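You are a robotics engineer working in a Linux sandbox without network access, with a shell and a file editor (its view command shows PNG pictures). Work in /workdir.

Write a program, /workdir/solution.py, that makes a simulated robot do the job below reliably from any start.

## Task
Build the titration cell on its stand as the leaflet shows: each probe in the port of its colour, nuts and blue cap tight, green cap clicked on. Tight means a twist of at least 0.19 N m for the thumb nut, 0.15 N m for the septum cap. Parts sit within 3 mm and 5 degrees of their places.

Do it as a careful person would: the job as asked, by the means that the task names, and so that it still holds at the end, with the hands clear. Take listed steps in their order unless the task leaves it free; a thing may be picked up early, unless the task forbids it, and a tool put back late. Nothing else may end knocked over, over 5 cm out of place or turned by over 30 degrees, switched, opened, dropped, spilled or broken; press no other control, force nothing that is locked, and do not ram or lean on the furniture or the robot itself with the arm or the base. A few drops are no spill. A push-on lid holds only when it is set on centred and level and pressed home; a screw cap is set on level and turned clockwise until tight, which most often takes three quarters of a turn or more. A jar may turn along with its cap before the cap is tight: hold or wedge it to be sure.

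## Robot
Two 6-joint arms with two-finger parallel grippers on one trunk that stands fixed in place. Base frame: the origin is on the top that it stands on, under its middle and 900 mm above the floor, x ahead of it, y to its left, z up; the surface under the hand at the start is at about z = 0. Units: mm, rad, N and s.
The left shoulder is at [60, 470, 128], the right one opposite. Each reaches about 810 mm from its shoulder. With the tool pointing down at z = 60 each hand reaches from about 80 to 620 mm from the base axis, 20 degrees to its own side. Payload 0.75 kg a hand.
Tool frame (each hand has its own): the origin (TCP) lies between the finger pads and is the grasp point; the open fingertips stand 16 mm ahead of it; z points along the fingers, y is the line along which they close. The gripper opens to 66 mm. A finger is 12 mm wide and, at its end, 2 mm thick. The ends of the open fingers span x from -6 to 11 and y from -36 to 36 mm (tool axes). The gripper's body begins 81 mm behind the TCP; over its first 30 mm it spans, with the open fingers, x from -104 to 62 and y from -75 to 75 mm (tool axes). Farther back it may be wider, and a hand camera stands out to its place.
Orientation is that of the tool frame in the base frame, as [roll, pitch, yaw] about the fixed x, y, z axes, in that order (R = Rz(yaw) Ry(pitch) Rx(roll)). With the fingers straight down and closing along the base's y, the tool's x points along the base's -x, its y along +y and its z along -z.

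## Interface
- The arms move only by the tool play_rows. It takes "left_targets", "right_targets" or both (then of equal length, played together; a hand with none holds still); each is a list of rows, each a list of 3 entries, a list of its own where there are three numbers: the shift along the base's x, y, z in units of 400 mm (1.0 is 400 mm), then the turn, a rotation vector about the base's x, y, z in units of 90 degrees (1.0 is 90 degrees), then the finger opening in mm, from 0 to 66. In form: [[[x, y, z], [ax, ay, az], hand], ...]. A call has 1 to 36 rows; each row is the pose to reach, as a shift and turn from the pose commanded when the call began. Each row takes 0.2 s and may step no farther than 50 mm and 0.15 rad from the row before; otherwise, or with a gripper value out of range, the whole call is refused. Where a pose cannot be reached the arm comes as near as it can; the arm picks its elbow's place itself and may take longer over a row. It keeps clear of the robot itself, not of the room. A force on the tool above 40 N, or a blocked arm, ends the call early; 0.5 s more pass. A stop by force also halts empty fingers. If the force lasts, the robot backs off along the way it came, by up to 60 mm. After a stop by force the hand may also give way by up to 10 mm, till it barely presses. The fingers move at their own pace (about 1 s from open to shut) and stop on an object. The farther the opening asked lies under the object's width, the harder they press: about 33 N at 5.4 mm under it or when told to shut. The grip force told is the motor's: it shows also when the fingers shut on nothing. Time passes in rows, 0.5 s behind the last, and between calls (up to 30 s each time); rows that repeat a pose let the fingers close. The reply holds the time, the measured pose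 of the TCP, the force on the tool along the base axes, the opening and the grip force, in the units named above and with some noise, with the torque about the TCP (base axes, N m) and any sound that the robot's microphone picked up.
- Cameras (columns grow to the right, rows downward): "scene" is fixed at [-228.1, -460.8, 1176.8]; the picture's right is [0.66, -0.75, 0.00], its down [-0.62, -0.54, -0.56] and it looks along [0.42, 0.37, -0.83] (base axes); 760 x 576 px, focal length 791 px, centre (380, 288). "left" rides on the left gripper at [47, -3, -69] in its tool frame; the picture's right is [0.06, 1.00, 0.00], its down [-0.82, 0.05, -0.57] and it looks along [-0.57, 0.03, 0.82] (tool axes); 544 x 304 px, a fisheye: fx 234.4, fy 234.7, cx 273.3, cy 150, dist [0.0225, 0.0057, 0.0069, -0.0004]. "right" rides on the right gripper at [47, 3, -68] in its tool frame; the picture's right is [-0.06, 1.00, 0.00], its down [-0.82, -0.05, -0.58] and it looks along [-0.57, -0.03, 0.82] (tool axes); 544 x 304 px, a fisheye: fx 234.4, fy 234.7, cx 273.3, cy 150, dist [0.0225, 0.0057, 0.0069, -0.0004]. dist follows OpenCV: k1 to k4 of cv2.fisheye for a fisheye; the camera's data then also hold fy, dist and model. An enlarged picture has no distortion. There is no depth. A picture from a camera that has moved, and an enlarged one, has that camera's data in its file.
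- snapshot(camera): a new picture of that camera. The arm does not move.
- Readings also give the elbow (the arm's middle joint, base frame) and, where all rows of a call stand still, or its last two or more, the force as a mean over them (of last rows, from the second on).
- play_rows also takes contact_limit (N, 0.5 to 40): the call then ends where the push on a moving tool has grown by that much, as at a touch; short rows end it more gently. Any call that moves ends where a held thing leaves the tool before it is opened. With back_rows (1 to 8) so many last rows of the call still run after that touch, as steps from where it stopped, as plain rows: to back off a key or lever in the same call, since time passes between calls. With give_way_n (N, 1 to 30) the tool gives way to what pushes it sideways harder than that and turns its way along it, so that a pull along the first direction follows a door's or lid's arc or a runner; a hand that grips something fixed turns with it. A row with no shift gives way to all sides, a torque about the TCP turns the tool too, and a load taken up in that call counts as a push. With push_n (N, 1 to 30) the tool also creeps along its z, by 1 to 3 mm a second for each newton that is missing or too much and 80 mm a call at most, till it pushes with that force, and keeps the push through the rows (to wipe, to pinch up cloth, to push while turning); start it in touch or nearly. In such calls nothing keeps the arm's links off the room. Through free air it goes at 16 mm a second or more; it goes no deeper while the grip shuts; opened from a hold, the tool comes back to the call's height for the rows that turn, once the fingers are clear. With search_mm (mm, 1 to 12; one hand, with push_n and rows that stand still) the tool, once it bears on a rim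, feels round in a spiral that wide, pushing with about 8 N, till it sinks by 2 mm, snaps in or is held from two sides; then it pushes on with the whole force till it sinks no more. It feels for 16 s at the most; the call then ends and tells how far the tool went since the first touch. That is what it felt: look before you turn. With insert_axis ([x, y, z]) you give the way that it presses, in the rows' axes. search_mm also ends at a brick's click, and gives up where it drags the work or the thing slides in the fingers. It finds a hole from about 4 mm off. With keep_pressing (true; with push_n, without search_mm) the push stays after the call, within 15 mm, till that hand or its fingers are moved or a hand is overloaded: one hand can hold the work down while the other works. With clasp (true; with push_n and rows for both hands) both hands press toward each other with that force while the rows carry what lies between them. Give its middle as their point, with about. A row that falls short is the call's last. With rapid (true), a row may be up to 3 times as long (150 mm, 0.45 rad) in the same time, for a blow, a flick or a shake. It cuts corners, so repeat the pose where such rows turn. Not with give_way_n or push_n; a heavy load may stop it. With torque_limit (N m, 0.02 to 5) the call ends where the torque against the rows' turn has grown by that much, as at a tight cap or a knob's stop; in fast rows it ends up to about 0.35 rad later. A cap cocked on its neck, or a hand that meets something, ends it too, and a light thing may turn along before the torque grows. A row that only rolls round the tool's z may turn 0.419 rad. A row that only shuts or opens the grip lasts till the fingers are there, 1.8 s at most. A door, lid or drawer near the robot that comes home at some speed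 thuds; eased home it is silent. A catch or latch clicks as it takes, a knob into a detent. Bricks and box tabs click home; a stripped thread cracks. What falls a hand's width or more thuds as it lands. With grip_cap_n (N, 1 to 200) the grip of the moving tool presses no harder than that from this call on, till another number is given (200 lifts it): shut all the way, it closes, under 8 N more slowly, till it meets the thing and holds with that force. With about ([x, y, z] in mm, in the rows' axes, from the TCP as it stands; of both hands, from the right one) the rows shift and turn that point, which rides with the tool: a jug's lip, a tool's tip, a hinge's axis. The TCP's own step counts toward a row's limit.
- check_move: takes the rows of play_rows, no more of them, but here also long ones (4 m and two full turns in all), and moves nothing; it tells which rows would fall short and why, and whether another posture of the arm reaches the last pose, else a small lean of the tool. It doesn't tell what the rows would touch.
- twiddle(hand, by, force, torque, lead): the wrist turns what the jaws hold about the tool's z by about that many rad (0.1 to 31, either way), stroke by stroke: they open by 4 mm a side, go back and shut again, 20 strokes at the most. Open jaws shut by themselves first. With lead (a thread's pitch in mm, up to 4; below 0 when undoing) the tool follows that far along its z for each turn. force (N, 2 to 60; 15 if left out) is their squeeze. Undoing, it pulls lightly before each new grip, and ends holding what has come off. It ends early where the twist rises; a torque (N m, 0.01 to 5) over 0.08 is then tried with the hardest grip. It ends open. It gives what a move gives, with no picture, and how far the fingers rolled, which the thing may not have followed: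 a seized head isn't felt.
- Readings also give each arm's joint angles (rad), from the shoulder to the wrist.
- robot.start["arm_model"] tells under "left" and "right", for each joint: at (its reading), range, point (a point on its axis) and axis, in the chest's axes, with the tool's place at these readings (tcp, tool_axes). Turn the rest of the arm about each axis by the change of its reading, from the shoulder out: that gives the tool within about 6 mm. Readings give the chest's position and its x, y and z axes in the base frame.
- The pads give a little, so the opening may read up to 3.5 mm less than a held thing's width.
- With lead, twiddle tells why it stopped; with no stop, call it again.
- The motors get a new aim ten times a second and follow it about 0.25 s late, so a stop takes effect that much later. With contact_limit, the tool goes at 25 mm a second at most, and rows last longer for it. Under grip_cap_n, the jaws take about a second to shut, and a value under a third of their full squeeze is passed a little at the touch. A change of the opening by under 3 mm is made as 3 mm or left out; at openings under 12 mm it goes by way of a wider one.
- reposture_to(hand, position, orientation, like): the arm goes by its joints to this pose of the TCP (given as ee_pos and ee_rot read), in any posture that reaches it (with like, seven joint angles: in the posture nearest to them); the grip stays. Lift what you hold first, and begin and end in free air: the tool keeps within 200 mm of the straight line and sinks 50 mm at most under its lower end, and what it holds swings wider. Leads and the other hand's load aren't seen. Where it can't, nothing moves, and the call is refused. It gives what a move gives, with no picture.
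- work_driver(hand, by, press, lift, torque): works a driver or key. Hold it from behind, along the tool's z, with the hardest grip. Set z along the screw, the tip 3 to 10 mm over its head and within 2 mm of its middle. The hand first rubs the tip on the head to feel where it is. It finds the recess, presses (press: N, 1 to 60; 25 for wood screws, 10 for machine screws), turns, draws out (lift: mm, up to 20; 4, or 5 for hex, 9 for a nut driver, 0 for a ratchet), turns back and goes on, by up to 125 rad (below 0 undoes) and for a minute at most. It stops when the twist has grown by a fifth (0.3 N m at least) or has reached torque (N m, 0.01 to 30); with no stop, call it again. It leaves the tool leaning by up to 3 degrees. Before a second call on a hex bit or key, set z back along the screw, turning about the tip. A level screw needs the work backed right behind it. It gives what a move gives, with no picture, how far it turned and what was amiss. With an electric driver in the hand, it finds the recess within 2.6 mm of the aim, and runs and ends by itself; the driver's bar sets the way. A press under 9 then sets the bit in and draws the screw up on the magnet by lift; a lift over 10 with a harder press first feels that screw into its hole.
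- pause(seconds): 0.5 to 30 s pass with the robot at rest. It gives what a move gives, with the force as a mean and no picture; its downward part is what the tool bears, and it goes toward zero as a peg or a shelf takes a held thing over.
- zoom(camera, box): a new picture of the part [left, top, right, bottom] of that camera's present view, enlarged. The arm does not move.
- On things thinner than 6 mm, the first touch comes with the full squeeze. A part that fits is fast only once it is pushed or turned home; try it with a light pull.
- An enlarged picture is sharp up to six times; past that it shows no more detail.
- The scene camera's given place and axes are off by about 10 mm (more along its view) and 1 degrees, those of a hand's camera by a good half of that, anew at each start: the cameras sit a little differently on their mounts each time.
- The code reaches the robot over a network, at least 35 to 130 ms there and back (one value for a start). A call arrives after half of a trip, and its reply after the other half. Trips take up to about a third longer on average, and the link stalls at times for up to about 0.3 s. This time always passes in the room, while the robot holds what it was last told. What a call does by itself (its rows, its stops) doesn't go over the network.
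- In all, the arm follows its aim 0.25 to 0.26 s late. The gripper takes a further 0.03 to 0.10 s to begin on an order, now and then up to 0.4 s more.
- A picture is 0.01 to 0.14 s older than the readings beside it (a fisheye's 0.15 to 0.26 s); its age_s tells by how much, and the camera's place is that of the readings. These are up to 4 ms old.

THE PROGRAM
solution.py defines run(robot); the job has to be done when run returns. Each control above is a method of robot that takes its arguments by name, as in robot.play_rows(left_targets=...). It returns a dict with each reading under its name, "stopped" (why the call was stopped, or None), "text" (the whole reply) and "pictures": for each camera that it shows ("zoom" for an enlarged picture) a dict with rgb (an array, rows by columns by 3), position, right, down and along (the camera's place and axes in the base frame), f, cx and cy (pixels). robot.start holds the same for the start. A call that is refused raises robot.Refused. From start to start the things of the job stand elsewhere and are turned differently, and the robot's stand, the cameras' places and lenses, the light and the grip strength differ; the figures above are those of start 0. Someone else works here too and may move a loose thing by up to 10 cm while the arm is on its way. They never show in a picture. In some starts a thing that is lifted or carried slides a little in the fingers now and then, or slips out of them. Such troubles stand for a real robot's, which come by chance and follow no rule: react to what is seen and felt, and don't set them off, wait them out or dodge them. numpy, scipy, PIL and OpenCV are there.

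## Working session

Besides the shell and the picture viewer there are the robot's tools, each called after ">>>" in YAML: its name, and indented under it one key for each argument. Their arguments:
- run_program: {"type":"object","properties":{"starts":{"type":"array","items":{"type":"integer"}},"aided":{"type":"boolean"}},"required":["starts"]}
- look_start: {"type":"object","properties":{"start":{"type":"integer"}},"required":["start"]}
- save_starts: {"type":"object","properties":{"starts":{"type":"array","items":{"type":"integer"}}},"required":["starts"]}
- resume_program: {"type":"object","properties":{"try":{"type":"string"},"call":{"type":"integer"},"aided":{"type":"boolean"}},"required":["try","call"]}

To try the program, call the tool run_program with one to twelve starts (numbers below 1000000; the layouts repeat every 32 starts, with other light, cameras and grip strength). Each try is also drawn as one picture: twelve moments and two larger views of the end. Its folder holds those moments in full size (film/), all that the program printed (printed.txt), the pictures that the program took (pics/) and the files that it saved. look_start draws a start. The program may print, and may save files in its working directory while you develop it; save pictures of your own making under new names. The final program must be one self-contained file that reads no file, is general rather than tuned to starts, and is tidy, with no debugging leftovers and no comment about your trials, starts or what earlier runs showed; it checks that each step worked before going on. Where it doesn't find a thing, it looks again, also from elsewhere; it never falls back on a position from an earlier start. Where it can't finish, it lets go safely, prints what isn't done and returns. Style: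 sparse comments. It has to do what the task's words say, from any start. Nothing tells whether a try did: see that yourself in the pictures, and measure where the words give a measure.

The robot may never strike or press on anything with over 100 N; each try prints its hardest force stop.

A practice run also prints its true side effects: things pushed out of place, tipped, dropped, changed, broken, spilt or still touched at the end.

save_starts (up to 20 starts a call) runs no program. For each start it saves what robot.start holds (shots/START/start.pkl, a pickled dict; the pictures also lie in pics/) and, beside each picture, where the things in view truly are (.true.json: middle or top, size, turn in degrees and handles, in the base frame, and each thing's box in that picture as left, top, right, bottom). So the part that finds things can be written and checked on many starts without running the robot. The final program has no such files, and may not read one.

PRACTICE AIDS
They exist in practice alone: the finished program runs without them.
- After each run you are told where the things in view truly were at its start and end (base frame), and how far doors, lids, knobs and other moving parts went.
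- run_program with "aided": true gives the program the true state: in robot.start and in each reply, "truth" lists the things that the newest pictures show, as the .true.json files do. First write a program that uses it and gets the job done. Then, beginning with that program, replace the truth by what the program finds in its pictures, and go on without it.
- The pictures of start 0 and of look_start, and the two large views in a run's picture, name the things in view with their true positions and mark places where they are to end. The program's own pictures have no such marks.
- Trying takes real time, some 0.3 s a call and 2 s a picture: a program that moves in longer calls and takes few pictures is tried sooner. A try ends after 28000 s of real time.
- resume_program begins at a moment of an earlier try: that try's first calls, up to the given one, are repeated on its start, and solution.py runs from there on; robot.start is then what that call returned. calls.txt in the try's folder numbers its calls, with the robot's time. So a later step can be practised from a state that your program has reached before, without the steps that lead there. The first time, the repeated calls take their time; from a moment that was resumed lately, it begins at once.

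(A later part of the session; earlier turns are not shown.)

```bash
cd /workdir; cat src/40_arm*; sed -n 1,260p src/45_plan*
```

```text
# ---------------------------------------------------------------- moving an arm

class Stopped(Trouble):
    """The robot ended a move early."""


def along(start, miss, share):
    return pose(start[:3, 3] + miss[3:] * share, miss[:3] * share) @ rot(log(start)[:3])


class Arm:
    """Moves a limb. Its joints are soft and stick, so each is led by its slack in the way it goes."""
    SLACK = np.array([2.2, 3, 7, 1.7, 3.2, 1.6]) / 1000
    SLACK_PER_LOAD = np.array([0, 1.35, 0, 0, 0, 0]) / 1000
    SAG = np.array([0, -2.8, -2, 0, -5, 0]) / 1000
    STIFFNESS = np.array([43, 300, 250, 10, 40, 10])

    def __init__(self, robot, limb):
        self.robot, self.limb, self.side = robot, limb, limb.side
        self.opening, self.held, self.held_width, self.exit = 66.0, None, 0.0, None
        self.take(robot.start)
        self.rebase()

    def take(self, reply):
        side = self.side
        turn = Rotation.from_euler("xyz", reply[side + "_ee_rot"]).as_rotvec()
        q = np.array(reply[side + "_joint angles"])[[0, 1, 3, 4, 5, 6]] * SIGNS[side]
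        self.limb.read(follow(side, q, pose(reply[side + "_ee_pos"], turn)))
        self.limb.age()
        self.limb.width, self.reply = reply[side + "_width"], reply

    def lead(self, q, way=0.0):
        load = gravity_load(chain(self.side, q))
        return q + self.SAG * load + way * (self.SLACK + self.SLACK_PER_LOAD * abs(load))

    def rebase(self):
        """Guesses the commanded pose, from which rows count; the next moves correct the guess."""
        self.aim, self.doubt = chain(self.side, self.lead(self.limb.q))[-1], 20.0

    def play(self, aims, **limits):
        """Commands joint angles, one set per row, or more rows where the steps are too long.
        Returns whether all rows were within reach."""
        poses = [self.aim]
        for T in (chain(self.side, q)[-1] for q in aims):
            start, miss = poses[-1], pose_miss(poses[-1], T)
            count = int(max(norm(miss[:3]) / .125, norm(miss[3:]) / 48)) + 1
            poses += [along(start, miss, (k + 1) / count) for k in range(count)]
        reached = True
        while len(poses) > 1:
            steps = (pose_miss(self.aim, T) for T in poses[1:37])
            steps = list(takewhile(lambda step: norm(step[:3]) < 1.8, steps))
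            poses = poses[len(steps):]
            reached &= self.send(steps, **limits)
            if self.reply["stopped"]:
                raise Stopped(self.reply["stopped"])
        return reached

    def send(self, steps, **limits):
        """Plays turns and shifts from the commanded pose. Returns whether they ran to their end."""
        rows = [[(step[3:] / 400).tolist(), (step[:3] / (np.pi / 2)).tolist(), float(self.opening)] for step in steps]
        self.take(self.robot.play_rows(**{self.side + "_targets": rows}, **limits))
        self.aim = along(self.aim, steps[-1], 1)
        ended = self.reply["stopped"] or "out of reach" in self.reply["text"] or "push_n" in limits
        if ended:
            self.rebase()
        if self.held and "snap" in self.reply.get("heard", ""):
            self.held.snapped = True
        if self.held and (self.limb.width < .5 * self.held_width or "left the tool" in self.reply["text"]):
            thing, self.held, thing.known = self.held, None, False
            thing.attach(GROUND)
            raise Trouble(f"the {thing.kind} has slipped out of the fingers")
        return not ended

    def move(self, path, force=np.zeros(3), touch=False, **limits):
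        """Goes through true joint angles, one set per row, and brings a force to bear over the first rows."""
        start = anchor = self.limb.q
        aims, zone = [], .0012
        for row, q in enumerate(map(self.limb.as_read, path), 1):
            anchor, frames = np.clip(anchor, q - zone, q + zone), chain(self.side, q)
            strain = force @ joint_twists(frames, frames[-1, :3, 3])[3:] / 1000 / self.STIFFNESS
            aims.append(self.lead(q, (q - anchor) / zone) + strain * min(1, row / (norm(force) // 4 + 1)))
        reached = self.play(aims + aims[-1:] * (3 if abs(q - start)[3] > .02 else 1), **limits)
        if reached and not (force.any() or touch):
            self.doubt += .06 + min(joint_travel(start, q) / 400, 1)
            gain = self.doubt / (self.doubt + 1)
            late = np.where(abs(q - anchor) > .9 * zone, q - self.limb.q, 0).clip(-.08, .08)
            miss = pose_miss(chain(self.side, q)[-1], chain(self.side, q - late)[-1])
            self.aim, self.doubt = along(self.aim, miss, gain), gain

    def go(self, *waypoints):
        """Moves by the joints, easing off at each waypoint."""
        path = [self.limb.angles]
        for q in waypoints:
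            shares = np.linspace(0, np.pi, int(joint_travel(path[-1], q) / 32) + 3)[1:]
            path += list(path[-1] + np.outer((1 - np.cos(shares)) / 2, q - path[-1]))
        self.move(path[1:])
        if joint_travel(self.limb.angles, path[-1]) > 70:
            raise Stopped("the arm fell short")

    def steer(self, part, *goals, any_yaw=True, step=10.0, **more):
        """Brings part, a pose in the tool frame, to each goal in a straight line."""
        part, path = self.limb.tool.local @ part, [self.limb.angles]
        for goal in goals:
            start = chain(self.side, path[-1])[-1] @ part
            miss = pose_miss(start, goal)
            if any_yaw:
                miss[:3] = swing(start[:3, 2], goal[:3, 2])
            count = int(max(norm(miss[3:]) / step, norm(miss[:3]) / .05)) + 2
            for share in np.sin(np.arange(1, count + 1) / count * np.pi / 2):
                path.append(follow(self.side, path[-1], along(start, miss, share), part, any_yaw))
        self.move(path[1:], **more)

    def shift(self, by, **more):
        self.steer(np.eye(4), pose(by) @ self.limb.tool.T, any_yaw=False, **more)

    def exit_along_fingers(self, length):
        self.exit = -self.limb.tool.T[:3, 2], carry(self.limb.tool.T, -EZ * length)

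    def withdraw(self):
        """Leaves a narrow place, slowly at first, in the direction and as far as the point noted for that."""
        if self.exit:
            (way, point), T = self.exit, self.limb.tool.T
            lengths = np.unique(np.clip(way @ (point - T[:3, 3]), 0, (4, 12, 300)))
            self.steer(np.eye(4), *(pose(way * length) @ T for length in lengths), any_yaw=False, step=14)
            self.exit = None

    def set_opening(self, opening):
        self.opening = opening
        self.send(np.zeros((1, 6)))

    def pinch(self, hold):
        """Shuts the fingers and tells whether they hold something of the right width; else they open again."""
        self.set_opening(0)
        if max(hold.width - 4.5, 1) < self.limb.width < hold.width + 4:
            return True
        self.set_opening(hold.opening)
        return False

    def relax(self):
        self.play([self.lead(self.limb.q)] * 2)

    def press(self, start, newtons):
        """Presses straight down from the joint angles start."""
        with suppress(Stopped):
            q = follow(self.side, start, pose(-EZ) @ chain(self.side, start)[-1])
            self.move([q] * int(newtons // 4 + 2), -EZ * newtons)

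    def haul(self, goal, forces, lift):
        """Slowly draws a load to a pose of the tool, harder while it lags, and lifts it with so many newtons."""
        start, path = self.limb.tool.T, [self.limb.angles]
        miss = pose_miss(start, goal)
        for share in np.linspace(0, 1, int(norm(miss[3:]) / 4) + 2):
            path.append(follow(self.side, path[-1], along(start, miss, share), self.limb.tool.local))
        way = unit(miss[3:])
        for newtons in forces:
            self.move(path, way * newtons + EZ * lift)
            if pose_miss(self.limb.tool.T, goal)[3:] @ way < 8:
                return
            path = path[-1:] * 6

    def feel_for_hole(self, newtons):
        self.send(np.zeros((2, 6)), push_n=newtons, search_mm=5, insert_axis=[0, 0, -1])

    def roll(self, by, pace, shift=np.zeros(3), **limits):
        """Shifts the hand and then turns the wrist."""
        shares = np.linspace(0, 1, int(abs(by) / pace) + 2)[0 if shift.any() else 1:]
        return self.send([np.r_[self.aim[:3, 2] * by * share, shift] for share in shares], **limits)

    def screw(self, hold, thread, angle, easy):
        """Turns what stands between the open fingers clockwise, stroke by stroke, by angle or till it is tight.
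        Over the angle easy it is sure to run freely. Returns how far it went and whether it is tight."""
        went, tight, first, lead = 0.0, False, self.limb.T[:3, 3], -EZ * thread.pitch / (2 * np.pi)
        self.relax()
        while went < angle - .2 and not tight:
            drift = self.limb.T[:3, 3] - (first + lead * went)
            self.roll(max(-2.7, min(self.limb.q[5], 2.6 - (angle - went))) - self.limb.q[5], .4, -drift / 2)
            if not self.pinch(hold):
                raise Trouble("the fingers found nothing to turn")
            start, end = self.limb.q[5], min(2.6, self.limb.q[5] + angle - went)
            while self.limb.q[5] < end - .15 and not tight:
                free = min(easy - went + start, end) - self.limb.q[5]
                by, pace = (free, .38) if free > .8 else (min(end - self.limb.q[5], 2.7), .08)
                if not self.roll(by, pace, lead * by, torque_limit=.15):
                    tight = self.tighten(thread.torque)
            went += self.limb.q[5] - start
            self.set_opening(hold.width + 9)
        return went, tight

    def tighten(self, torque):
        """Turns on in small steps while the twist is building up. Returns whether it has reached torque,
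        or stays near it where the pads slide."""
        twists, start = [], self.limb.T[:3, 3]
        while self.limb.q[5] < 2.85 and len(twists) < 30:
            self.roll(.1 if twists[1:] and twists[-1] < torque - .07 else .05, .03)
            twists.append(self.reply[self.side + "_moment"][2])
            if any(len(twists) >= count and np.mean(twists[-count:]) > share * torque
                   for count, share in ((1, 1.3), (3, 1), (4, .9), (8, .82))):
                return True
            if norm(self.limb.T[:3, 3] - start) > 4:
                raise Trouble("the fingers creep off what they turn")
            if len(twists) > 2 and max(twists[-2:]) < .09:
                break
        return False
# ---------------------------------------------------------------- planning

Stance = namedtuple("Stance", "cost index above")
Plan = namedtuple("Plan", "cost side hold slope grip")
Drag = namedtuple("Drag", "cost rod shift swept blocking")
Thread = namedtuple("Thread", "pitch turns torque")
TILTS = 0, 12, 24, 33, 40, 45
STEEP = TILTS + (52, 58, 64)


@dataclass(frozen=True)
class Hold:
    """How a part is pinched: its width there, the height of the fingertips and their offsets from its axis,
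    the hand's angles to choose from (degrees), and the share of the usual margins that is kept.
    A tilted hand reaches less deep over a high rim, as the wall curves into its way."""
    width: float
    tips: float
    wall: float = 0.0
    rim: float = 0.0
    back: float = 0.0
    pad: float = 2.0
    spare: float = 22.0
    release: float = 8.0
    lift: float = 70.0
    step: int = 15
    tilts: tuple = TILTS
    leans: tuple = (0,)
    skews: tuple = (0,)
    care: float = 1.0

    @property
    def opening(self):
        return self.width + self.spare

    def grips(self, tilt=0, lean=0, skew=0, wall=1):
        """Poses of the tool in the part's frame, all round the part."""
        tilt, lean = tilt * DEG, lean * DEG
        tips, ahead = max(self.tips, self.rim - 22 / np.tan(tilt + .2)), 7 * np.sin(tilt) * (self.rim > 0) - self.back
        height = tips + 8 * np.cos(tilt) + (9.5 - self.pad) * np.sin(tilt) + abs(lean) * self.width / 2
        slope = rot(EZ * skew * DEG) @ rot(EX * lean) @ rot(-EY * tilt) @ DOWN @ pose((-self.pad, 0, 8 - TIP))
        return [rot(EZ * yaw * DEG) @ pose((ahead, wall * self.wall, height)) @ slope
                for yaw in range(0, 360, self.step)]

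    def ways(self):
        """How far the hand slopes, with its grips, the most upright first."""
        ways = product(self.tilts, self.leans, self.skews, (1, -1) if self.wall else (1,))
        return sorted(((way[0] + 2 * abs(way[1]) + abs(way[2]) / 2, self.grips(*way)) for way in ways),
                      key=lambda way: way[0])

    def finer(self):
        return replace(self, tilts=tuple(range(self.tilts[0], self.tilts[-1] + 1, 4)), care=.4,
                       spare=self.spare if self.wall else min(self.spare, 12), step=self.step if self.back else 10)

    def cramped(self, shape):
        """For a part that only has to be got out of a corner."""
        return replace(self.finer(), tilts=(*range(0, 48, 6), 48, 51, 54, 57), lift=45,
                       skews=(0, -18, 18) if self.back else (0,),
                       leans=tuple(range(-24, 25, 8)) if shape.width < 45 else (0,))


HOLDS = {
    "centring ring": Hold(8.2, 7.5, wall=34.7, spare=16),
    "glass": Hold(3, 58, wall=45.7, rim=81.3, spare=18, lift=60),
    "cross": Hold(10, 3, back=16, pad=3.5, spare=14, step=90),
    "seal ring": Hold(11, 3, wall=44.5, spare=16),
    "head": Hold(21, PLATE + 2.5),
    "nut": Hold(26.4, 3.5, pad=0, spare=18),
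    "septum": Hold(19.4, 7),
    "blue cap": Hold(31.3, 4, pad=0, spare=18),
    "drain tube": Hold(14, 88, spare=12, lift=82, tilts=STEEP),
    "dosing tip": Hold(14, 88, spare=12, lift=82, tilts=STEEP),
    "electrode": Hold(16, 88, spare=12, lift=82, tilts=STEEP),
    "drying tube": Hold(24.2, 50, spare=12, lift=50, tilts=STEEP),
    "green cap": Hold(24.8, 3, spare=18),
}
# The fingers reach the bottom of the glass only nearly shut, and with the hand turned to pass between the rods.
INTO_GLASS = Hold(10, 4.5, back=-14, pad=3.5, spare=12, release=4, lift=120, step=90, tilts=(13,))
TURNING_LIFT = 36.0
ROD = Hold(6, 54, back=-8, spare=26, lift=60, tilts=STEEP)
BAR = Hold(39.4, 62, spare=18, lift=75, step=180, tilts=(0, 12, 24, 33))
LONGEST_PULL = 125.0
# The stand, pulled by a rod, turns like a trailer whose hitch has a length between these.
HITCHES = 110, 400


def with_margin(points, reach=0.0):
    """Adds to each point the room it needs, which grows with its distance from the fingertips."""
    return np.c_[points, .05 * np.minimum(norm(points, axis=1) + reach, 300)]


@cache
def hand_points(opening):
    fingers = finger_shapes(0).surface(6)
    fingers = fingers[fingers[:, 2] < TIP - 5]
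    return [with_margin(fingers + np.sign(fingers[:, 1:2]) * EY * opening / 2), with_margin(HAND.surface(11))]


def supposed(thing, moved):
    if moved.get(thing) is not None:
        return moved[thing]
    return supposed(thing.parent, moved) @ thing.local if isinstance(thing.parent, Thing) else thing.T


def backed(T, by, slant):
    """A tool pose drawn back: straight up, or along the fingers."""
    return T @ pose(-EZ * by) if slant else pose(EZ * by) @ T


class Room:
    """What an arm has to keep clear of, with some things moved or (None) taken away."""
    FOREARM_POINTS = with_margin(FOREARM.surface(22), 300)

    def __init__(self, world, side, moved={}, more=()):
        bodies = [*world.fixtures(), *more]
        bodies += [(t.shape, supposed(t, moved)) for t in world.things if t.known and moved.get(t, 0) is not None]
        self.side, self.limb = side, world.limbs[side]
        self.solids = [(solid, inv(T)) for shape, T in bodies for solid in shape.solids]
        corners = [carry(T, solid.corners) for shape, T in bodies for solid in shape.solids]
        self.low, self.high = np.array([c.min(0) for c in corners]), np.array([c.max(0) for c in corners])

    def gap(self, points, margins, most, floor=True):
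        margins = np.broadcast_to(margins, len(points))
        least = min((points[:, 2] - margins).min(), most) if floor else most
        low, high = self.low - most - margins.max(), self.high + most + margins.max()
        for i in np.flatnonzero(((low < points.max(0)) & (high > points.min(0))).all(1)):
            near = ((points > low[i]) & (points < high[i])).all(1)
            if near.any():
                solid, back = self.solids[i]
                least = min(least, (solid.distance(carry(back, points[near])) - margins[near]).min())
        return least

    def arm_gap(self, q, opening, load=None, most=18.0, care=1.0):
        frames = chain(self.side, q)
        clouds = [(frames[-1], points) for points in hand_points(round(opening))]
        clouds += [(frames[2], self.FOREARM_POINTS)] + ([] if load is None else [(frames[-1], load)])
        return min(self.gap(carry(T, points[:, :3]), points[:, 3] * care, most) for T, points in clouds)

    def stance(self, tools, opening, column, care=1.0, slant=False):
        """The cost, index and upper joint angles of the best tool pose to come down to, or None."""
        options, best = [], None
        for i, T in enumerate(tools):
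            ends = (solve_joints(self.side, backed(T, height, slant)) for height in (column, 0))
            ends = list(takewhile(lambda q: self.limb.allows(q, SPARE * max(care, 0)), ends))
            if len(ends) == 2 and abs(ends[0] - ends[1]).max() < 1:
                stretched = 200 * max(0, .78 - ends[0][2]) ** 2
                options.append((12 * abs(ends[1][3]) + ends[1][5] ** 2 / 2 + stretched, i, ends))
        for cost, i, (high, low) in sorted(options, key=lambda option: option[:2]):
            if best and cost >= best.cost:
                break
            gap = 7.0
            for share in np.linspace(0, 1, int(column / 30) + 2):
                if gap > 1:
                    q = follow(self.side, low + (high - low) * share, backed(tools[i], column * share, slant))
                    gap = self.arm_gap(q, opening, most=gap, care=care)
            cost += (7 - gap) ** 2 / 2
            if gap > 1 and not (best and cost >= best.cost):
                best = Stance(cost, i, high)
        return best

    def some_stance(self, tools, opening, column, slant=False):
        """A stance for a move that was planned before, if need be with less margin than then."""
        for care in (1, .4, -.3):
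            stance = self.stance(tools, opening, column, care, slant)
            if stance:
                return stance
        raise Trouble("there is no room for the hand")

    def route(self, start, goal, opening, load=None):
        """Waypoints from start to goal, by way of raised postures where the straight way is not free."""
        nodes = [start, *raised(self.side, start), *raised(self.side, goal), goal]
        half, last = len(nodes) // 2, len(nodes) - 1

        @cache
        def free(a, b, margin, care):
            ends = [self.arm_gap(q, opening, load, care=care) for q in (start, goal)]
            shares = np.linspace(0, 1, int(joint_travel(nodes[a], nodes[b]) / min(22, 6 + margin)) + 2)[1:]
            for share in sorted(shares, key=lambda share: share * 7.3 % 1):
                q = nodes[a] + (nodes[b] - nodes[a]) * share
                needed = min(margin, *(gap - 2 + joint_travel(q, end) * margin / 160
                                       for gap, end in zip(ends, (start, goal))))
                if not self.limb.allows(q, -.01) or self.arm_gap(q, opening, load, needed + 1, care) < needed:
                    return False
            return True

        ways = [list(dict.fromkeys((0, a, b, last))) for a in range(half) for b in range(half, last + 1)]
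        ways.sort(key=lambda way: sum(joint_travel(nodes[a], nodes[b]) + 40 for a, b in zip(way, way[1:])))
        for margins, way in product(((16, 1), (8, 1), (2, 1), (2, .3)), ways):
            if all(free(*leg, *margins) for leg in sorted(zip(way, way[1:]), key=lambda leg: leg[0] < half <= leg[1])):
                return [nodes[i] for i in way[1:]]
        raise Trouble("there is no free way for the arm")


def raised(side, q):
    """Postures with the wrist higher and, as needed or by choice, nearer, or with the hand swung up."""
    x, y, z = chain(side, q)[4, :3, 3] - shoulder(side)
    for rise, share, swung in ((50, 1, 0), (110, 1, 0), (180, 1, 0), (270, 1, 0), (60, .75, 0), (180, .7, 0),
                               (300, .6, 0), (60, 1, .2), (150, 1, .3)):
        height = min(z + rise, 500)
        radius = np.clip(np.hypot(x, y) * share, 220, np.sqrt(592 ** 2 - height ** 2))
        change = posture(side, radius, 0, height + 128 - LINKS[5, 2])[1:3] - q[1:3]
        up = q + np.r_[0, change, 0, 0, 0]
        if abs(q[3]) < .6:
            up[4] = np.clip(q[4] - change.sum() - swung, .3, 2)
        yield up
    for slant in (False, True):
        yield follow(side, q, backed(chain(side, q)[-1], 90, slant))


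class Seat:
    """Where a part of a kind is let go. It comes down from column above that, may first touch at mouth, has entered
    at inside, is pressed with push, may stand high by slack while it is held, and has some play sideways."""

    def __init__(self, kind, parent, nominal, mouth=0.0, column=0.0, inside=None, push=6.0, slack=4.0, play=.7,
                 thread=None, glass=None):
        self.kind, self.parent, self.nominal, self.thread, self.glass = kind, parent, nominal, thread, glass
        self.mouth, self.column, self.inside = mouth, max(column, mouth + 28), inside or mouth - min(mouth, 7) / 2
        self.push, self.slack, self.play = push, slack, play
        self.sunk, self.keyed, self.snaps = (kind == name and parent is not GROUND
                                             for name in ("cross", "head", "green cap"))
        self.hold = INTO_GLASS if self.sunk else HOLDS[kind]

    @property
    def local(self):
        """In or on the glass, the seat lies halfway between its axis and the stand's."""
        return pose(self.glass.local[:3, 3] * (.5, .5, 0)) @ self.nominal if self.glass else self.nominal

    @property
    def T(self):
        return self.parent.T @ self.local

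    def options(self, grip):
        """The poses on its parent that a part in this grip may be given."""
        if self.sunk:
            return [self.local @ rot(EZ * (np.arctan2(-y, -x) - yaw_of(grip))) for x, y in RODS]
        return [self.local @ rot(EZ * yaw * DEG) for yaw in range(0, 360, 360 if self.keyed else 15)]

    def offset(self, thing):
        """A part's tilt, its distance from the seat's axis (or both axes) and its height above the seat."""
        T, axes = inv(self.T) @ thing.T, [self.glass, self.parent] if self.glass else [self]
        return angle_between(T[:3, 2], EZ), max(norm((inv(axis.T) @ thing.T)[:2, 3]) for axis in axes), T[2, 3]

    def guides(self, thing):
        tilt, aside, height = self.offset(thing)
        return self.mouth and tilt < 10 * DEG and aside < 4 and height < self.inside

    def has(self, thing):
        if not thing.fitted or self.thread:
            return thing.fitted and self.guides(thing)
        if self.snaps:
            return thing.snapped
        tilt, aside, height = self.offset(thing)
        return tilt < 4.5 * DEG and aside < 2.5 - .3 * self.sunk and height + tilt * thing.shape.width / 4 < 2.8


def seats(world):
    """The parts' seats, in the leaflet's order."""
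    stand, glass, head = world["stand"], world["glass"], world["head"]

    def on(kind, parent, z, at=(0, 0), **more):
        return Seat(kind, parent, pose((*at, z)), **more)
```

```bash
cd /workdir; sed -n 260,560p src/45_plan*
```

```text
        return Seat(kind, parent, pose((*at, z)), **more)

    return [on("centring ring", stand, DECK + 1, mouth=6, column=130),
            on("glass", stand, DECK + 1, mouth=17, column=130, inside=4, play=1.5),
            on("cross", stand, DECK + 5, column=120, push=0, play=1.7, glass=glass),
            on("seal ring", stand, HEAD_HEIGHT - 13, mouth=8, column=55, inside=2, play=1.2, glass=glass),
            on("head", stand, HEAD_HEIGHT - 1, mouth=29, push=8),
            *[on("nut", stand, ROD_TOP - 8, rod, mouth=8, slack=5, thread=Thread(1, 5.55, .3)) for rod in RODS],
            on("septum", head, 25.5, mouth=7, push=16),
            on("blue cap", head, 27, mouth=13, slack=8, thread=Thread(3, 1.4, .26)),
            *[on(kind, head, PLATE - depth, PORTS[kind], mouth=depth, push=8) for kind, depth in
              (("drain tube", 66), ("dosing tip", 66), ("electrode", 66), ("drying tube", 13))],
            on("green cap", world["drying tube"], 71, mouth=9, push=24)]


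def room_for(world, side, thing, parent, moved={}):
    """The room without a part that is taken from parent or set on it. See INTO_GLASS for the cross."""
    gone = [thing] + [world["glass"], parent] * (thing.kind == "cross" and parent is not GROUND)
    return Room(world, side, {**moved, **dict.fromkeys(gone)})


def plan_picks(world, thing, start, hold, keyed=False, moved={}):
    """Yields ways to take a thing at start, the most upright first; if keyed, one for each turn about it."""
    rooms = {side: Room(world, side, {**moved, thing: None}) for side in SIDES if reach(side, start[:3, 3]) < 830}
    for (slope, grips), side in product(hold.ways(), rooms):
        for choice in [[grip] for grip in grips] if keyed else [grips]:
            stance = rooms[side].stance([start @ grip for grip in choice], hold.opening, hold.lift, hold.care)
            if stance:
                yield Plan(slope + stance.cost, side, hold, slope, choice[stance.index])


def plan_place(world, thing, picks, seat, failed=(), moved={}):
    """The best of the picks with which the thing can be set on the seat, or None."""
    rooms, best = {side: room_for(world, side, thing, seat.parent, moved) for side in SIDES}, None
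    for plan in picks:
        if best and plan.slope >= best.cost:
            break
        failures = sum((other.side, other.slope, other.hold) == (plan.side, plan.slope, plan.hold) for other in failed)
        stance = failures < 3 and rooms[plan.side].stance(
            [seat.parent.T @ local @ plan.grip for local in seat.options(plan.grip)],
            plan.hold.width + plan.hold.release, seat.column, plan.hold.care if seat.parent is not GROUND else 1)
        if stance and not (best and best.cost <= plan.cost + stance.cost + 14 * failures):
            best = plan._replace(cost=plan.cost + stance.cost + 14 * failures)
    return best


def plan_transfer(world, thing, start, seat, hold, failed=(), moved={}):
    """The best plan by which one arm takes the thing from start to its seat, or None."""
    return plan_place(world, thing, plan_picks(world, thing, start, hold, seat.keyed, moved), seat, failed, moved)


def plan_turn(world, thing):
    """The arm that can spin its upright hand round a nut or a cap."""
    hold, plans = HOLDS[thing.kind], []
    grips = hold.grips()
    for care, (side, limb) in product((1, .3), world.limbs.items()):
        room = Room(world, side, {thing: None})
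        stance = room.stance([thing.T @ grip for grip in grips], hold.opening, TURNING_LIFT, care)
        if stance:
            q = solve_joints(side, thing.T @ grips[stance.index])
            if all(room.arm_gap(np.r_[q[:5], roll], hold.opening, care=care) > 0 for roll in np.linspace(-2.7, 2.7, 12)):
                cost = stance.cost + joint_travel(limb.angles, q) / 100 - 100 * care
                plans.append(Plan(cost, side, replace(hold, lift=TURNING_LIFT), 0, grips[stance.index]))
    if not plans:
        raise Trouble(f"no arm has room to turn the {thing.kind}")
    return min(plans, key=lambda plan: plan.cost)


def slot_seat(world, kind, slot):
    return Seat(kind, world["rack"], slot, RACK_TOP - slot[2, 3], HOLDS[kind].lift)


def plan_probe(world, seat, failed=(), moved={}):
    thing = world[seat.kind]
    for hold in (seat.hold, seat.hold.finer()):
        plan = plan_transfer(world, thing, thing.T, seat, hold, failed, moved)
        if plan:
            return plan._replace(cost=plan.cost + 100 * (hold.care < 1))


def plan_order(world, waiting):
    """The order of the seats in which the probes least hinder each other."""
    @cache
    def best(left):
        moved, orders = {world[seat.kind]: seat.T for seat in waiting if seat not in left}, []
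        for seat in left:
            plan, rest = plan_probe(world, seat, (), moved), best(tuple(other for other in left if other is not seat))
            orders.append((norm([plan.cost if plan else 999, rest[0]], 6), [seat] + rest[1]))
        return min(orders, key=lambda order: order[0], default=(0, []))

    return best(tuple(waiting))[1]


def free_spots(world, thing, avoid):
    """Places on the table or the mat where the thing has room, with how much."""
    spots = np.array([(x, y, 9.0) for x in range(20, 680, 16) for y in range(-640, 641, 16)])
    spots = spots[np.minimum(reach("left", spots), reach("right", spots)) < 600]
    bodies = world.fixtures() + [(t.shape, t.T) for t in world.things if t.known and t is not thing] + avoid
    gaps = np.min([solid.distance(carry(inv(T), spots + EZ * z)) for shape, T in bodies for solid in shape.solids
                   for z in (0, 55) if solid.high[2] > 5], axis=0) - thing.shape.width / 2
    for spot, gap in zip(spots[gaps > 15], gaps[gaps > 15]):
        height = world.ground_at(thing, spot)[0]
        if height != 2:
            yield np.array([*spot[:2], height]), gap


def plan_relay(world, thing, goal, onward=lambda T: True, avoid=[], failed=()):
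    """A stop on the table, from which the thing can go onward to the goal, and the plan to get there; or None."""
    def strain(place, gap):
        there = min(max(reach(side, place), reach(side, thing.middle), 570) for side in sides)
        further = min(max(reach(side, place), 520) + max(reach(side, goal), 480) for side in SIDES)
        return there + 2 * further - 2 * min(gap, 70) + .05 * norm(place - thing.middle)

    for hold in (HOLDS[thing.kind], HOLDS[thing.kind].cramped(thing.shape)):
        picks = sorted(plan_picks(world, thing, thing.T, hold), key=lambda plan: plan.cost)
        sides, tried = {plan.side for plan in picks}, []
        picks = sorted((plan for side in sides for plan in [p for p in picks if p.side == side][:8]),
                       key=lambda plan: plan.slope)
        for place, _ in sorted(free_spots(world, thing, avoid) if picks else [], key=lambda spot: strain(*spot)):
            if len(tried) < 70 and all(norm(place - other) > 30 for other in tried):
                tried.append(place)
                stop = Seat(thing.kind, GROUND, pose(place, EZ * yaw_of(thing.T)), column=hold.lift, push=0)
                plan = plan_place(world, thing, picks, stop, failed)
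                if plan and onward(stop.T):
                    return stop, plan


def plan_move(world, thing, seat, failed=()):
    """The seat itself or a stop on the way to it, and the plan to take the thing there; or None."""
    if thing.kind in SLOTS:
        plan = plan_probe(world, seat, failed)
        return plan and (seat, plan)
    for hold in (seat.hold, seat.hold.finer()):
        plan = plan_transfer(world, thing, thing.T, seat, hold, failed)
        move = (seat, plan) if plan else plan_relay(
            world, thing, seat.T[:3, 3], lambda T: plan_transfer(world, thing, T, seat, hold), failed=failed)
        if move:
            return move
    return plan_relay(world, thing, seat.T[:3, 3], failed=failed)


def upright_room(world, place):
    """By how many mm the better arm can reach past a place with its hand upright above the cell."""
    rooms = []
    for side, limb in world.limbs.items():
        x, y, _ = place - shoulder(side)
        radius, waist = np.hypot(x, y), (np.arctan2(y, x) - limb.errors[0]) * SIDES[side]
        rooms.append(min(524 - radius, radius - 230, (waist - LOWEST[0] - SPARE[0]) * radius))
    return max(rooms)


def site_room(world, T):
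    return min(upright_room(world, place) for place in carry(T, np.c_[RODS + [(0, 0)], np.zeros(4)]))


def trail(T, rod, shift, hitch, share=1.0):
    """The stand's pose when one rod has been pulled by shift; the rest swings in behind it, as a trailer does."""
    ahead = swing(T[:3, :3] @ rod * (1, 1, 0), shift)[2]
    turn = ahead - 2 * np.arctan(np.tan(ahead / 2) * np.exp(-norm(shift) * share / hitch))
    return pose(carry(T, rod) + shift * share, EZ * turn) @ rot(log(T)[:3]) @ pose(-rod)


def pulled(side, foot, shift):
    """The frame of a rod's foot after a pull, turned along with the arm."""
    before = (foot[:3, 3] - shoulder(side)) * (1, 1, 0)
    return pose(foot[:3, 3] + shift, swing(before, before + shift))


def plan_pull(world, rod, shift, moved={}):
    """How to pull a rod by shift, or else by a part of it: that part and the plan, in the frame of the rod's foot."""
    stand = world["stand"]
    foot, shift = pose(carry(stand.T, rod)), shift / np.ceil(norm(shift) / LONGEST_PULL)
    for care, part in product((1, .4), [shift * share for share in (1, .6, .35) if share == 1 or share * norm(shift) > 40]):
        ends, plans = [trail(stand.T, rod, part, hitch) for hitch in HITCHES], []
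        for side in SIDES:
            rooms = [Room(world, side, {**moved, stand: T}) for T in (stand.T, *ends)]
            end, space = pulled(side, foot, part), (ROD.opening, ROD.lift, care, True)
            for tilt in ROD.tilts:
                grips = [grip for grip in ROD.grips(tilt) if world.limbs[side].allows(solve_joints(side, foot @ grip))
                         and all(room.stance([end @ grip], *space) for room in rooms[1:])]
                stance = rooms[0].stance([foot @ grip for grip in grips], *space)
                if stance:
                    plans.append(Plan(tilt + stance.cost, side, ROD, tilt, grips[stance.index]))
                    break
        if plans:
            return part, min(plans, key=lambda plan: plan.cost)


def pick_cost(world, thing, moved={}):
    holds = HOLDS[thing.kind], HOLDS[thing.kind].cramped(thing.shape)
    return next((plan.cost + 40 * (hold.care < 1) for hold in holds
                 for plan in plan_picks(world, thing, thing.T, hold, moved=moved)), 999)


class Sweep:
    """Tells what the stand or the rack would run into on its way over the table."""

    def __init__(self, world, thing):
        self.foot = thing.shape.solids[0]
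        self.parts = [t for t in world.things if t.known and t.parent is GROUND and t.kind in HOLDS]
        self.fixed = Room(world, "left", dict.fromkeys(self.parts + world.group(thing)))
        outline = self.foot.surface(14) * (1, 1, 0)
        self.outline = outline[(abs(outline) > self.foot.high - 10).any(1) & (abs(outline).max(1) > 70)] + EZ * 2
        self.start, self.at_first = thing.T[:3, 3], self.gap(thing.T)

    def gap(self, T):
        return self.fixed.gap(carry(T, self.outline), 0, 15, floor=False)

    def is_free(self, poses):
        return all(self.gap(T) >= min(12, self.at_first - 3 + norm(T[:3, 3] - self.start) / 15) for T in poses)

    def blocking(self, poses):
        """The parts in the way; the first pose is the final one, round which they need room to be picked."""
        return [t for t in self.parts if min(self.foot.distance(carry(inv(T) @ t.T, t.shape.corners) * (1, 1, 0)).min()
                                             - 14 * (k < 2) for k, T in enumerate(poses)) < 8]


def lean(side, places, z):
    """About how far (degrees) a hand has to lean outward to get to places at the height z."""
    tilts, (x, y, _) = np.arange(0, 91, 3) * DEG, (places - shoulder(side)).T
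    limits = 200 * np.sin(tilts) + np.sqrt(590 ** 2 - (z - 128 + 200 * np.cos(tilts)) ** 2)
    beyond = np.maximum(0, LOWEST[0] + SPARE[0] - np.arctan2(y, x) * SIDES[side]) * np.hypot(x, y)
    return np.interp(np.hypot(x, y), np.maximum.accumulate(limits), tilts / DEG) + beyond / 4


def rack_shifts(world, kinds):
    """Shifts of the rack, and a function of the stand's pose that tells how hard the probes are to bring
    from each of them."""
    rack, walls = world["rack"], Room(world, "left", dict.fromkeys(world.things))
    shifts = np.array([(x, y, 0.0) for x in range(-160, 161, 16) for y in range(-288, 289, 16)])
    outline = carry(rack.T, Sweep(world, rack).outline)
    shifts = shifts[[not shift.any() or walls.gap(outline + shift, 0, 15, floor=False) > 12 for shift in shifts]]
    leans = np.array([[lean(side, world[kind].middle + shifts, 200) for kind in kinds] for side in SIDES])
    effort = 6 * shifts.any(1) + .02 * norm(shifts, axis=1)

    def costs(T):
        ports = carry(T, [(*PORTS[kind], 0) for kind in kinds])
        worst = np.maximum(leans, [lean(side, ports, 270)[:, None] for side in SIDES]).min(0).max(0)
        apart = norm(np.maximum(abs(carry(inv(rack.T), T[:3, 3] - shifts)[:, :2]) - (125, 110), 0), axis=1)
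        return np.maximum(worst, 40) + effort + np.maximum(0, 120 - apart) * shifts.any(1) / 2

    return shifts, costs


def plan_drag(world):
    """Where to pull the stand so that an upright hand reaches its threads, and the probes get there; or None."""
    def strain(T):
        room = site_room(world, T)
        return 999 if room < 4 else probe_costs(T).min() + 1.5 * max(0, 24 - room)

    stand, probe_costs = world["stand"], rack_shifts(world, SLOTS)[1]
    sweep, options, best = Sweep(world, stand), [], None
    for at, x, y in product(RODS, range(-420, 201, 15), range(-300, 301, 15)):
        rod, shift = np.array([*at, 0]), np.array([x, y, 0.0])
        if norm(shift) > 25 and angle_between(stand.T[:3, :3] @ rod, shift) < 80 * DEG:
            cost = max(strain(trail(stand.T, rod, shift, hitch)) for hitch in HITCHES) + .04 * norm(shift)
            options.append((cost, rod, shift))
    for cost, rod, shift in sorted(options, key=lambda option: option[0]):
        if cost > (best.cost if best else 300):
            break
        shares = np.linspace(1, 0, int(norm(shift) / 20) + 1, endpoint=False)
        swept = [trail(stand.T, rod, shift, hitch, share) for share in shares for hitch in HITCHES]
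        if sweep.is_free(swept):
            blocking = sweep.blocking(swept)
            cost += 4 * len(blocking)
            if (not best or cost < best.cost) and plan_pull(world, rod, shift, dict.fromkeys(blocking)):
                best = Drag(cost, rod, shift, swept, blocking)
    if best:
        after = {stand: best.swept[0], **dict.fromkeys(best.blocking)}
        best.blocking.extend(t for t in sweep.parts if t not in after
                             and pick_cost(world, t, after) > max(pick_cost(world, t) + 8, 36))
    return best


def plan_bar(world, goal, moved={}):
    """How to hold the rack by its bar so as to slide it to goal, or None."""
    rack = world["rack"]
    for care, tilt, side in product((1, .4), BAR.tilts, SIDES):
        here, there = Room(world, side, moved), Room(world, side, {**moved, rack: goal})
        for x in (0, -50, 50, -94, 94):
            grips = [pose((x, 80, 0)) @ grip for grip in BAR.grips(tilt)]
            grips = [grip for grip in grips if there.stance([goal @ grip], BAR.opening, BAR.lift, care)]
            stance = here.stance([rack.T @ grip for grip in grips], BAR.opening, BAR.lift, care)
            if stance:
                return Plan(tilt + stance.cost, side, BAR, tilt, grips[stance.index])


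def plan_slide(world, kinds):
    """Where to slide the rack so that these probes are clearly easier to bring to the stand; or None."""
    rack = world["rack"]
    shifts, costs = rack_shifts(world, kinds)
    sweep, costs = Sweep(world, rack), costs(world["stand"].T)
    present = costs[~shifts.any(1)][0]
    for i in takewhile(lambda i: present > 50 and costs[i] < present, np.argsort(costs)):
        shares = np.linspace(1, 0, int(norm(shifts[i]) / 20) + 1, endpoint=False)
        swept = [pose(shifts[i] * share) @ rack.T for share in shares]
        if sweep.is_free(swept) and plan_bar(world, swept[0], dict.fromkeys(sweep.blocking(swept))):
            return Drag(costs[i], None, shifts[i], swept, sweep.blocking(swept))
```

```bash
cd /workdir; sed -n 1,330p src/50_job*
```

```text
# ---------------------------------------------------------------- looking

Sight = namedtuple("Sight", "seen missed")
WIDE = [100, 0, 444, 150]
TILES = [[x, y, x + 380, y + 288] for x, y in ((90, 30), (330, 130), (60, 200), (290, 288))]
# Views of the table from a hand: radius, bearing, height, tilt and roll.
OUTLOOKS = [(280, 10, 315, 0, 40), (450, -5, 340, 30, 0), (320, -35, 315, 0, -70),
            (450, -40, 340, 30, 0), (450, -72, 340, 25, 0), (300, -70, 315, 0, 70)]
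PARKED = 240, 60, 315


def outlook(side, radius, bearing, z, tilt=0, roll=0):
    return posture(side, radius, bearing * DEG * SIDES[side], z, tilt * DEG, roll * DEG * SIDES[side])


def box_of(thing, T=None, grow=0.0):
    corners = thing.shape.corners
    return carry(thing.T if T is None else T, list(product(*zip(corners.min(0) - grow, corners.max(0) + grow))))


def cells_around(place):
    return np.array([(place[0] + x, place[1] + y, 0) for x in (-45, 45) for y in (-45, 45)])


class Lookout:
    """Takes pictures and moves the arms through free air."""

    def __init__(self, robot):
        self.robot, self.world = robot, World()
        self.arms = {side: Arm(robot, limb) for side, limb in self.world.limbs.items()}
        self.lenses, self.chance = robot.start["pictures"], np.random.default_rng(0)

    def look(self, source, box=None):
        """Takes a picture and tells which known things it shows, or fails to show, in their places."""
        world = self.world
        if box is None:
            world.take_in(source, self.robot.snapshot(camera=source)["pictures"][source])
        else:
            world.take_in(source, self.robot.zoom(camera=source, box=box)["pictures"]["zoom"])
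        if source in self.arms and not self.arms[source].held:
            world.see_fingers()
        matches = world.track_all().items()
        return Sight({thing for thing, match in matches if match.seen},
                     {thing for thing, match in matches if match.missed})

    def look_at(self, source, *points):
        lens, scene = self.lenses[source], source == "scene"
        points = carry(inv((self.world.scene if scene else self.world.limbs[source].mount).T), np.vstack(points))
        angle = np.arccos(unit(points)[:, 2:])
        uv = unit(points[:, :2]) * (np.tan(angle) if scene else angle) * lens["f"] + (lens["cx"], lens["cy"])
        bounds = np.array([(0, 0), (760, 576)] if scene else [(80, 0), (464, 220)])
        half = np.clip(np.ptp(uv, axis=0) / 2 + 8, 50, np.ptp(bounds, axis=0) / 2)
        middle = np.clip((uv.min(0) + uv.max(0)) / 2, bounds[0] + half, bounds[1] - half)
        return self.look(source, [int(v) for v in (*(middle - half), *(middle + half))])

    def travel(self, arm, goal, opening=None):
        """Goes to a posture, once the other arm is out of the way."""
        for other in self.arms.values():
            if other is not arm:
                self.park(other)
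        self.go(arm, goal, opening or arm.opening)

    def go(self, arm, goal, opening):
        arm.withdraw()
        other = next(other.limb for other in self.arms.values() if other is not arm)
        room, load = Room(self.world, arm.side, {arm.held: None}, other.bodies() + [(finger_shapes(66), other.T)]), None
        if arm.held:
            load = with_margin(carry(arm.held.local, arm.held.shape.surface(8)))
        way = room.route(arm.limb.angles, goal, max(opening, arm.limb.width), load)
        arm.opening = opening
        arm.go(*way)

    def park(self, arm):
        goal = outlook(arm.side, *PARKED)
        if joint_travel(arm.limb.angles, goal) > 100:
            self.go(arm, goal, arm.opening)

    def survey(self):
        """Finds all things and, from seeing them with each hand, the errors of the arms."""
        world = self.world
        for side, arm in self.arms.items():
            arm.shift(EZ * (315 - arm.limb.T[2, 3]), step=30)
            arm.go(outlook(side, 280, -20, 315), outlook(side, *PARKED))
        for box in [None] + TILES:
            self.look("scene", box)
            if box is None:
                world.find_leaflet()
            world.discover_all()
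        for side, arm in self.arms.items():
            for view in OUTLOOKS:
                arm.go(outlook(side, *view))
                self.look(side, WIDE)
                world.discover_all()
            arm.go(outlook(side, *PARKED))
        self.look("scene")
        world.leaflet_score -= .1
        world.find_leaflet()
        world.discover_all()
        views = self.views(TABLE.mean(0))
        while not all(thing.known and thing.certainty > .4 for thing in world.things) and next(views, None):
            world.discover_all()

    def check_table(self):
        """Notices things that someone has moved."""
        for thing in self.look("scene").missed:
            if thing.parent is GROUND and thing not in self.look_at("scene", box_of(thing, grow=110)).seen:
                self.world.discover(thing, cells_around(thing.middle))

    def views(self, place):
        """Takes one picture after another, first of the surroundings of a place and then of all."""
        yield self.look_at("scene", place + circle(170, 0, n=8))
        for side in sorted(SIDES, key=lambda side: reach(side, place)):
            arm = self.arms[side]
            goals = [outlook(side, *view + self.chance.uniform(-1, 1, 5) * (20, 4, 15, 6, 50)) for view in OUTLOOKS]
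            for goal in sorted(filter(arm.limb.allows, goals), key=lambda q: norm(chain(side, q)[-1, :3, 3] - place)):
                with suppress(Trouble):
                    self.travel(arm, goal)
                    yield self.look(side, WIDE)
            self.park(arm)
            for box in TILES:
                yield self.look("scene", box)

    def find(self, thing):
        """Searches for a thing that is not where it was."""
        self.world.declare(thing, False)
        for _ in self.views(thing.middle):
            if self.world.recover(thing) or thing.kind not in SLOTS and self.world.discover(thing):
                return
        raise Trouble(f"the {thing.kind} cannot be found")

    def sight(self, arm, thing):
        """Looks at a thing with the hand's camera; it, or what it stands on, may have been moved meanwhile."""
        tips = carry(arm.limb.tool.T, [(0, y * (arm.limb.width / 2 + 14), z) for y in (-1, 1) for z in (TIP, -10)])
        for grow in (8, 25, 40):
            sight = self.look_at(arm.side, box_of(thing, grow=grow), tips)
            if thing in sight.seen or thing.kind == "glass" and thing.fitted:
                return
            suspect = thing if self.world.marker(thing.base) in sight.seen else thing.base
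            suspect.unsettle()
        if thing.parent is GROUND and thing in self.look_at("scene", box_of(thing, grow=60)).seen:
            return
        self.find(suspect)
        raise Trouble(f"the {thing.kind} was not where it had been")

    def locate_stand(self, arm):
        """Measures anew where the stand is, with the scene camera and a hand's."""
        stand = self.world["stand"]
        marker = self.world.marker(stand)
        for _ in range(3):
            sights = [self.look_at(source, box_of(stand, grow=30)) for source in ("scene", arm.side)]
            if any(marker in sight.seen for sight in sights):
                return
            stand.unsettle()
        self.find(stand)


# ---------------------------------------------------------------- handling parts

class Hands(Lookout):
    def settle(self, arm, part, goal, within, any_yaw=False):
        """Steers part, a pose in the tool frame, till it is sideways within so many mm of the goal."""
        for _ in range(4):
            arm.steer(part, goal, any_yaw=any_yaw)
            miss = pose_miss(arm.limb.tool.T @ part, goal)
            if norm(miss[3:5]) < within and abs(miss[5]) < 1.6:
                return
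        if norm(miss[3:]) > 8:
            raise Trouble("the hand does not get to its place")

    def approach(self, arm, thing, plan):
        """Brings the open fingers round a thing."""
        def above():
            room = room_for(self.world, arm.side, thing, thing.parent)
            return room.some_stance([thing.T @ grip], hold.opening, hold.lift).above

        hold, grip = plan.hold, plan.grip
        self.travel(arm, above(), hold.opening)
        self.sight(arm, thing)
        if joint_travel(arm.limb.angles, above()) > 45:
            raise Trouble(f"the {thing.kind} was not where it had been")
        arm.exit = EZ, (thing.T @ grip)[:3, 3] + EZ * hold.lift
        hover = min(thing.shape.height - hold.tips, 24) + 9
        arm.steer(inv(grip), pose(EZ * hover) @ thing.T, any_yaw=False, step=14)
        self.sight(arm, thing)
        if norm((arm.limb.tool.T - thing.T @ grip)[:2, 3]) > 16:
            raise Trouble(f"the {thing.kind} was not where it had been")
        self.settle(arm, inv(grip), thing.T, 1.0)

    def pick(self, arm, thing, plan):
        self.approach(arm, thing, plan)
        if not arm.pinch(plan.hold):
            thing.unsettle()
            raise Trouble(f"the fingers missed the {thing.kind}")
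        if thing.parent is GROUND:
            thing.origin = thing.T
        thing.attach(arm.limb.tool)
        if plan.hold.leans[1:]:
            thing.loosen(spread(4, 12 * (thing.shape.turn > 0), 2, 1))
        thing.loosen(spread(2.5, 2, 1, 1) if plan.hold.wall else spread(1, 3 * (thing.shape.turn > 0), .8, .5))
        arm.held, arm.held_width = thing, arm.limb.width

    def watch(self, arm, seat, source):
        """Measures where the held part sits in the fingers and where its seat is."""
        thing, base = arm.held, seat.parent.base
        thing.loosen(spread(.3, .2, .2, .2))
        for grow in (0, 12, 24):
            grow += 20 * (source == "scene")
            sight = self.look_at(source, box_of(thing, grow=grow + 6), box_of(thing, seat.T, grow + 22))
            astray = base and self.world.marker(base) in sight.missed
            if not astray and (source == "scene" or thing not in sight.missed):
                return
            (base if astray else thing).unsettle()
        if astray:
            self.locate_stand(arm)

    def insert(self, arm, seat, hold):
        """Carries the held part to its seat and gets it past the mouth."""
        def goal(height):
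            return pose(EZ * height) @ seat.parent.T @ local

        def lower(*heights, **more):
            arm.steer(thing.local, *map(goal, heights), any_yaw=any_yaw, **more)

        def entered():
            return not seat.mouth or thing.snapped or seat.offset(thing)[2] < seat.inside

        thing = arm.held
        any_yaw, options = not (seat.keyed or seat.sunk), seat.options(inv(thing.local))
        arm.withdraw()
        self.check_table()
        for _ in range(3):
            stance = room_for(self.world, arm.side, thing, seat.parent).some_stance(
                [seat.parent.T @ local @ inv(thing.local) for local in options], hold.width + hold.release, seat.column)
            local, before = options[stance.index], seat.T[:3, 3]
            self.travel(arm, stance.above)
            self.watch(arm, seat, arm.side)
            if norm(seat.T[:3, 3] - before) < 12 and norm((thing.T - seat.T)[:2, 3]) < 20:
                break
        if seat.parent is not GROUND:
            thing.haunts[seat.parent] = local
        arm.exit = EZ, arm.limb.tool.T[:3, 3]
        if seat.column > seat.mouth + 50:
            lower(seat.column - 5, 85 if seat.sunk else seat.mouth + 28, step=16)
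            self.watch(arm, seat, arm.side)
        for _ in range(3):
            lower(seat.mouth + 9)
            self.watch(arm, seat, "scene")
            self.watch(arm, seat, arm.side)
            self.settle(arm, thing.local, goal(seat.mouth + 3.5), .6, any_yaw)
            with suppress(Stopped):
                lower(max(seat.inside - 3.5, -1), step=4, touch=True)
            if entered():
                return
            arm.press(arm.limb.angles, seat.push)
            if entered():
                return
            arm.feel_for_hole(8)
            if entered():
                return
            arm.shift(EZ * 10)
            thing.loosen(spread(2, 1 - any_yaw, 1, 1))
            seat.parent.base.loosen(spread(0, .5, 1, 0))
        raise Trouble(f"the {thing.kind} does not go in")

    def place(self, arm, seat, hold):
        """Sets the held part into its seat, presses it home and lets go of it."""
        thing = arm.held
        if seat.glass or not seat.guides(thing):
            self.insert(arm, seat, hold)
        if seat.offset(thing)[2] > seat.slack + 1:
            with suppress(Stopped):
                arm.shift(-EZ * seat.offset(thing)[2], step=5, touch=True, contact_limit=20)
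        start = arm.limb.angles
        if seat.push:
            arm.press(start, seat.push)
        if seat.snaps and not thing.snapped:
            arm.press(start, 32)
        high = max(seat.offset(thing)[2] - 1, 0)
        arm.relax()
        arm.held = None
        thing.attach(seat.parent)
        arm.set_opening(hold.width + hold.release)
        if seat.parent is GROUND:
            thing.reset(GROUND, pose((*thing.T[:2, 3], seat.T[2, 3]), EZ * yaw_of(thing.T)),
                        spread(.5, 4 * (thing.shape.turn > 0), 2, .5))
        else:
            thing.reset(seat.parent, pose(seat.local[:3, 3] + EZ * high / 2, EZ * yaw_of(thing.local)),
                        spread(min(.8 + high, 4), 3 * (thing.shape.turn > 0), seat.play, 1 + high))
        if seat.glass:
            seat.glass.loosen(spread(0, 0, 1.2, 0))
        if seat.sunk:
            arm.exit_along_fingers(hold.lift)

    def inspect(self, arm, thing):
        """Looks how a part sits that has been let go. Glass hardly shows, nor does what lies in it."""
        arm.withdraw()
        for _ in range(3):
            sights = [self.look_at(source, box_of(thing, grow=30)) for source in (arm.side, "scene")]
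            if any(thing in sight.seen for sight in sights) or thing.kind in ("glass", "cross"):
                return
            thing.loosen(spread(2, 0, 1.5, 4))
        if all(thing in sight.missed for sight in sights):
            self.find(thing)

    def put_away(self, arm, hold):
        """Sets the held part down in its slot of the rack, or on a free spot of the table."""
        thing = arm.held
        if thing.kind in SLOTS:
            seats = [slot_seat(self.world, thing.kind, thing.haunts[self.world["rack"]])] * 2
        else:
            spots = sorted(free_spots(self.world, thing, []),
                           key=lambda spot: max(reach(arm.side, spot[0]), 450) - 2 * min(spot[1], 70))
            seats = [Seat(thing.kind, GROUND, T, column=hold.lift, push=0)
                     for T in [thing.origin] + [pose(place) for place, _ in spots[:300:10]]]
        for seat in seats:
            if arm.held:
                with suppress(Trouble):
                    self.place(arm, seat, hold)

    def let_go(self, arm):
        """Lowers the held part onto whatever is below it and opens the fingers."""
        thing = arm.held
        with suppress(Stopped):
            arm.shift(-EZ * thing.T[2, 3], touch=True, contact_limit=20)
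        arm.held, arm.exit = None, (EZ, arm.limb.tool.T[:3, 3] + EZ * 80)
        thing.attach(GROUND)
        arm.set_opening(arm.limb.width + 10)

    def transfer(self, thing, seat, plan):
        """Takes a thing to a seat; if that fails, it is put away again."""
```

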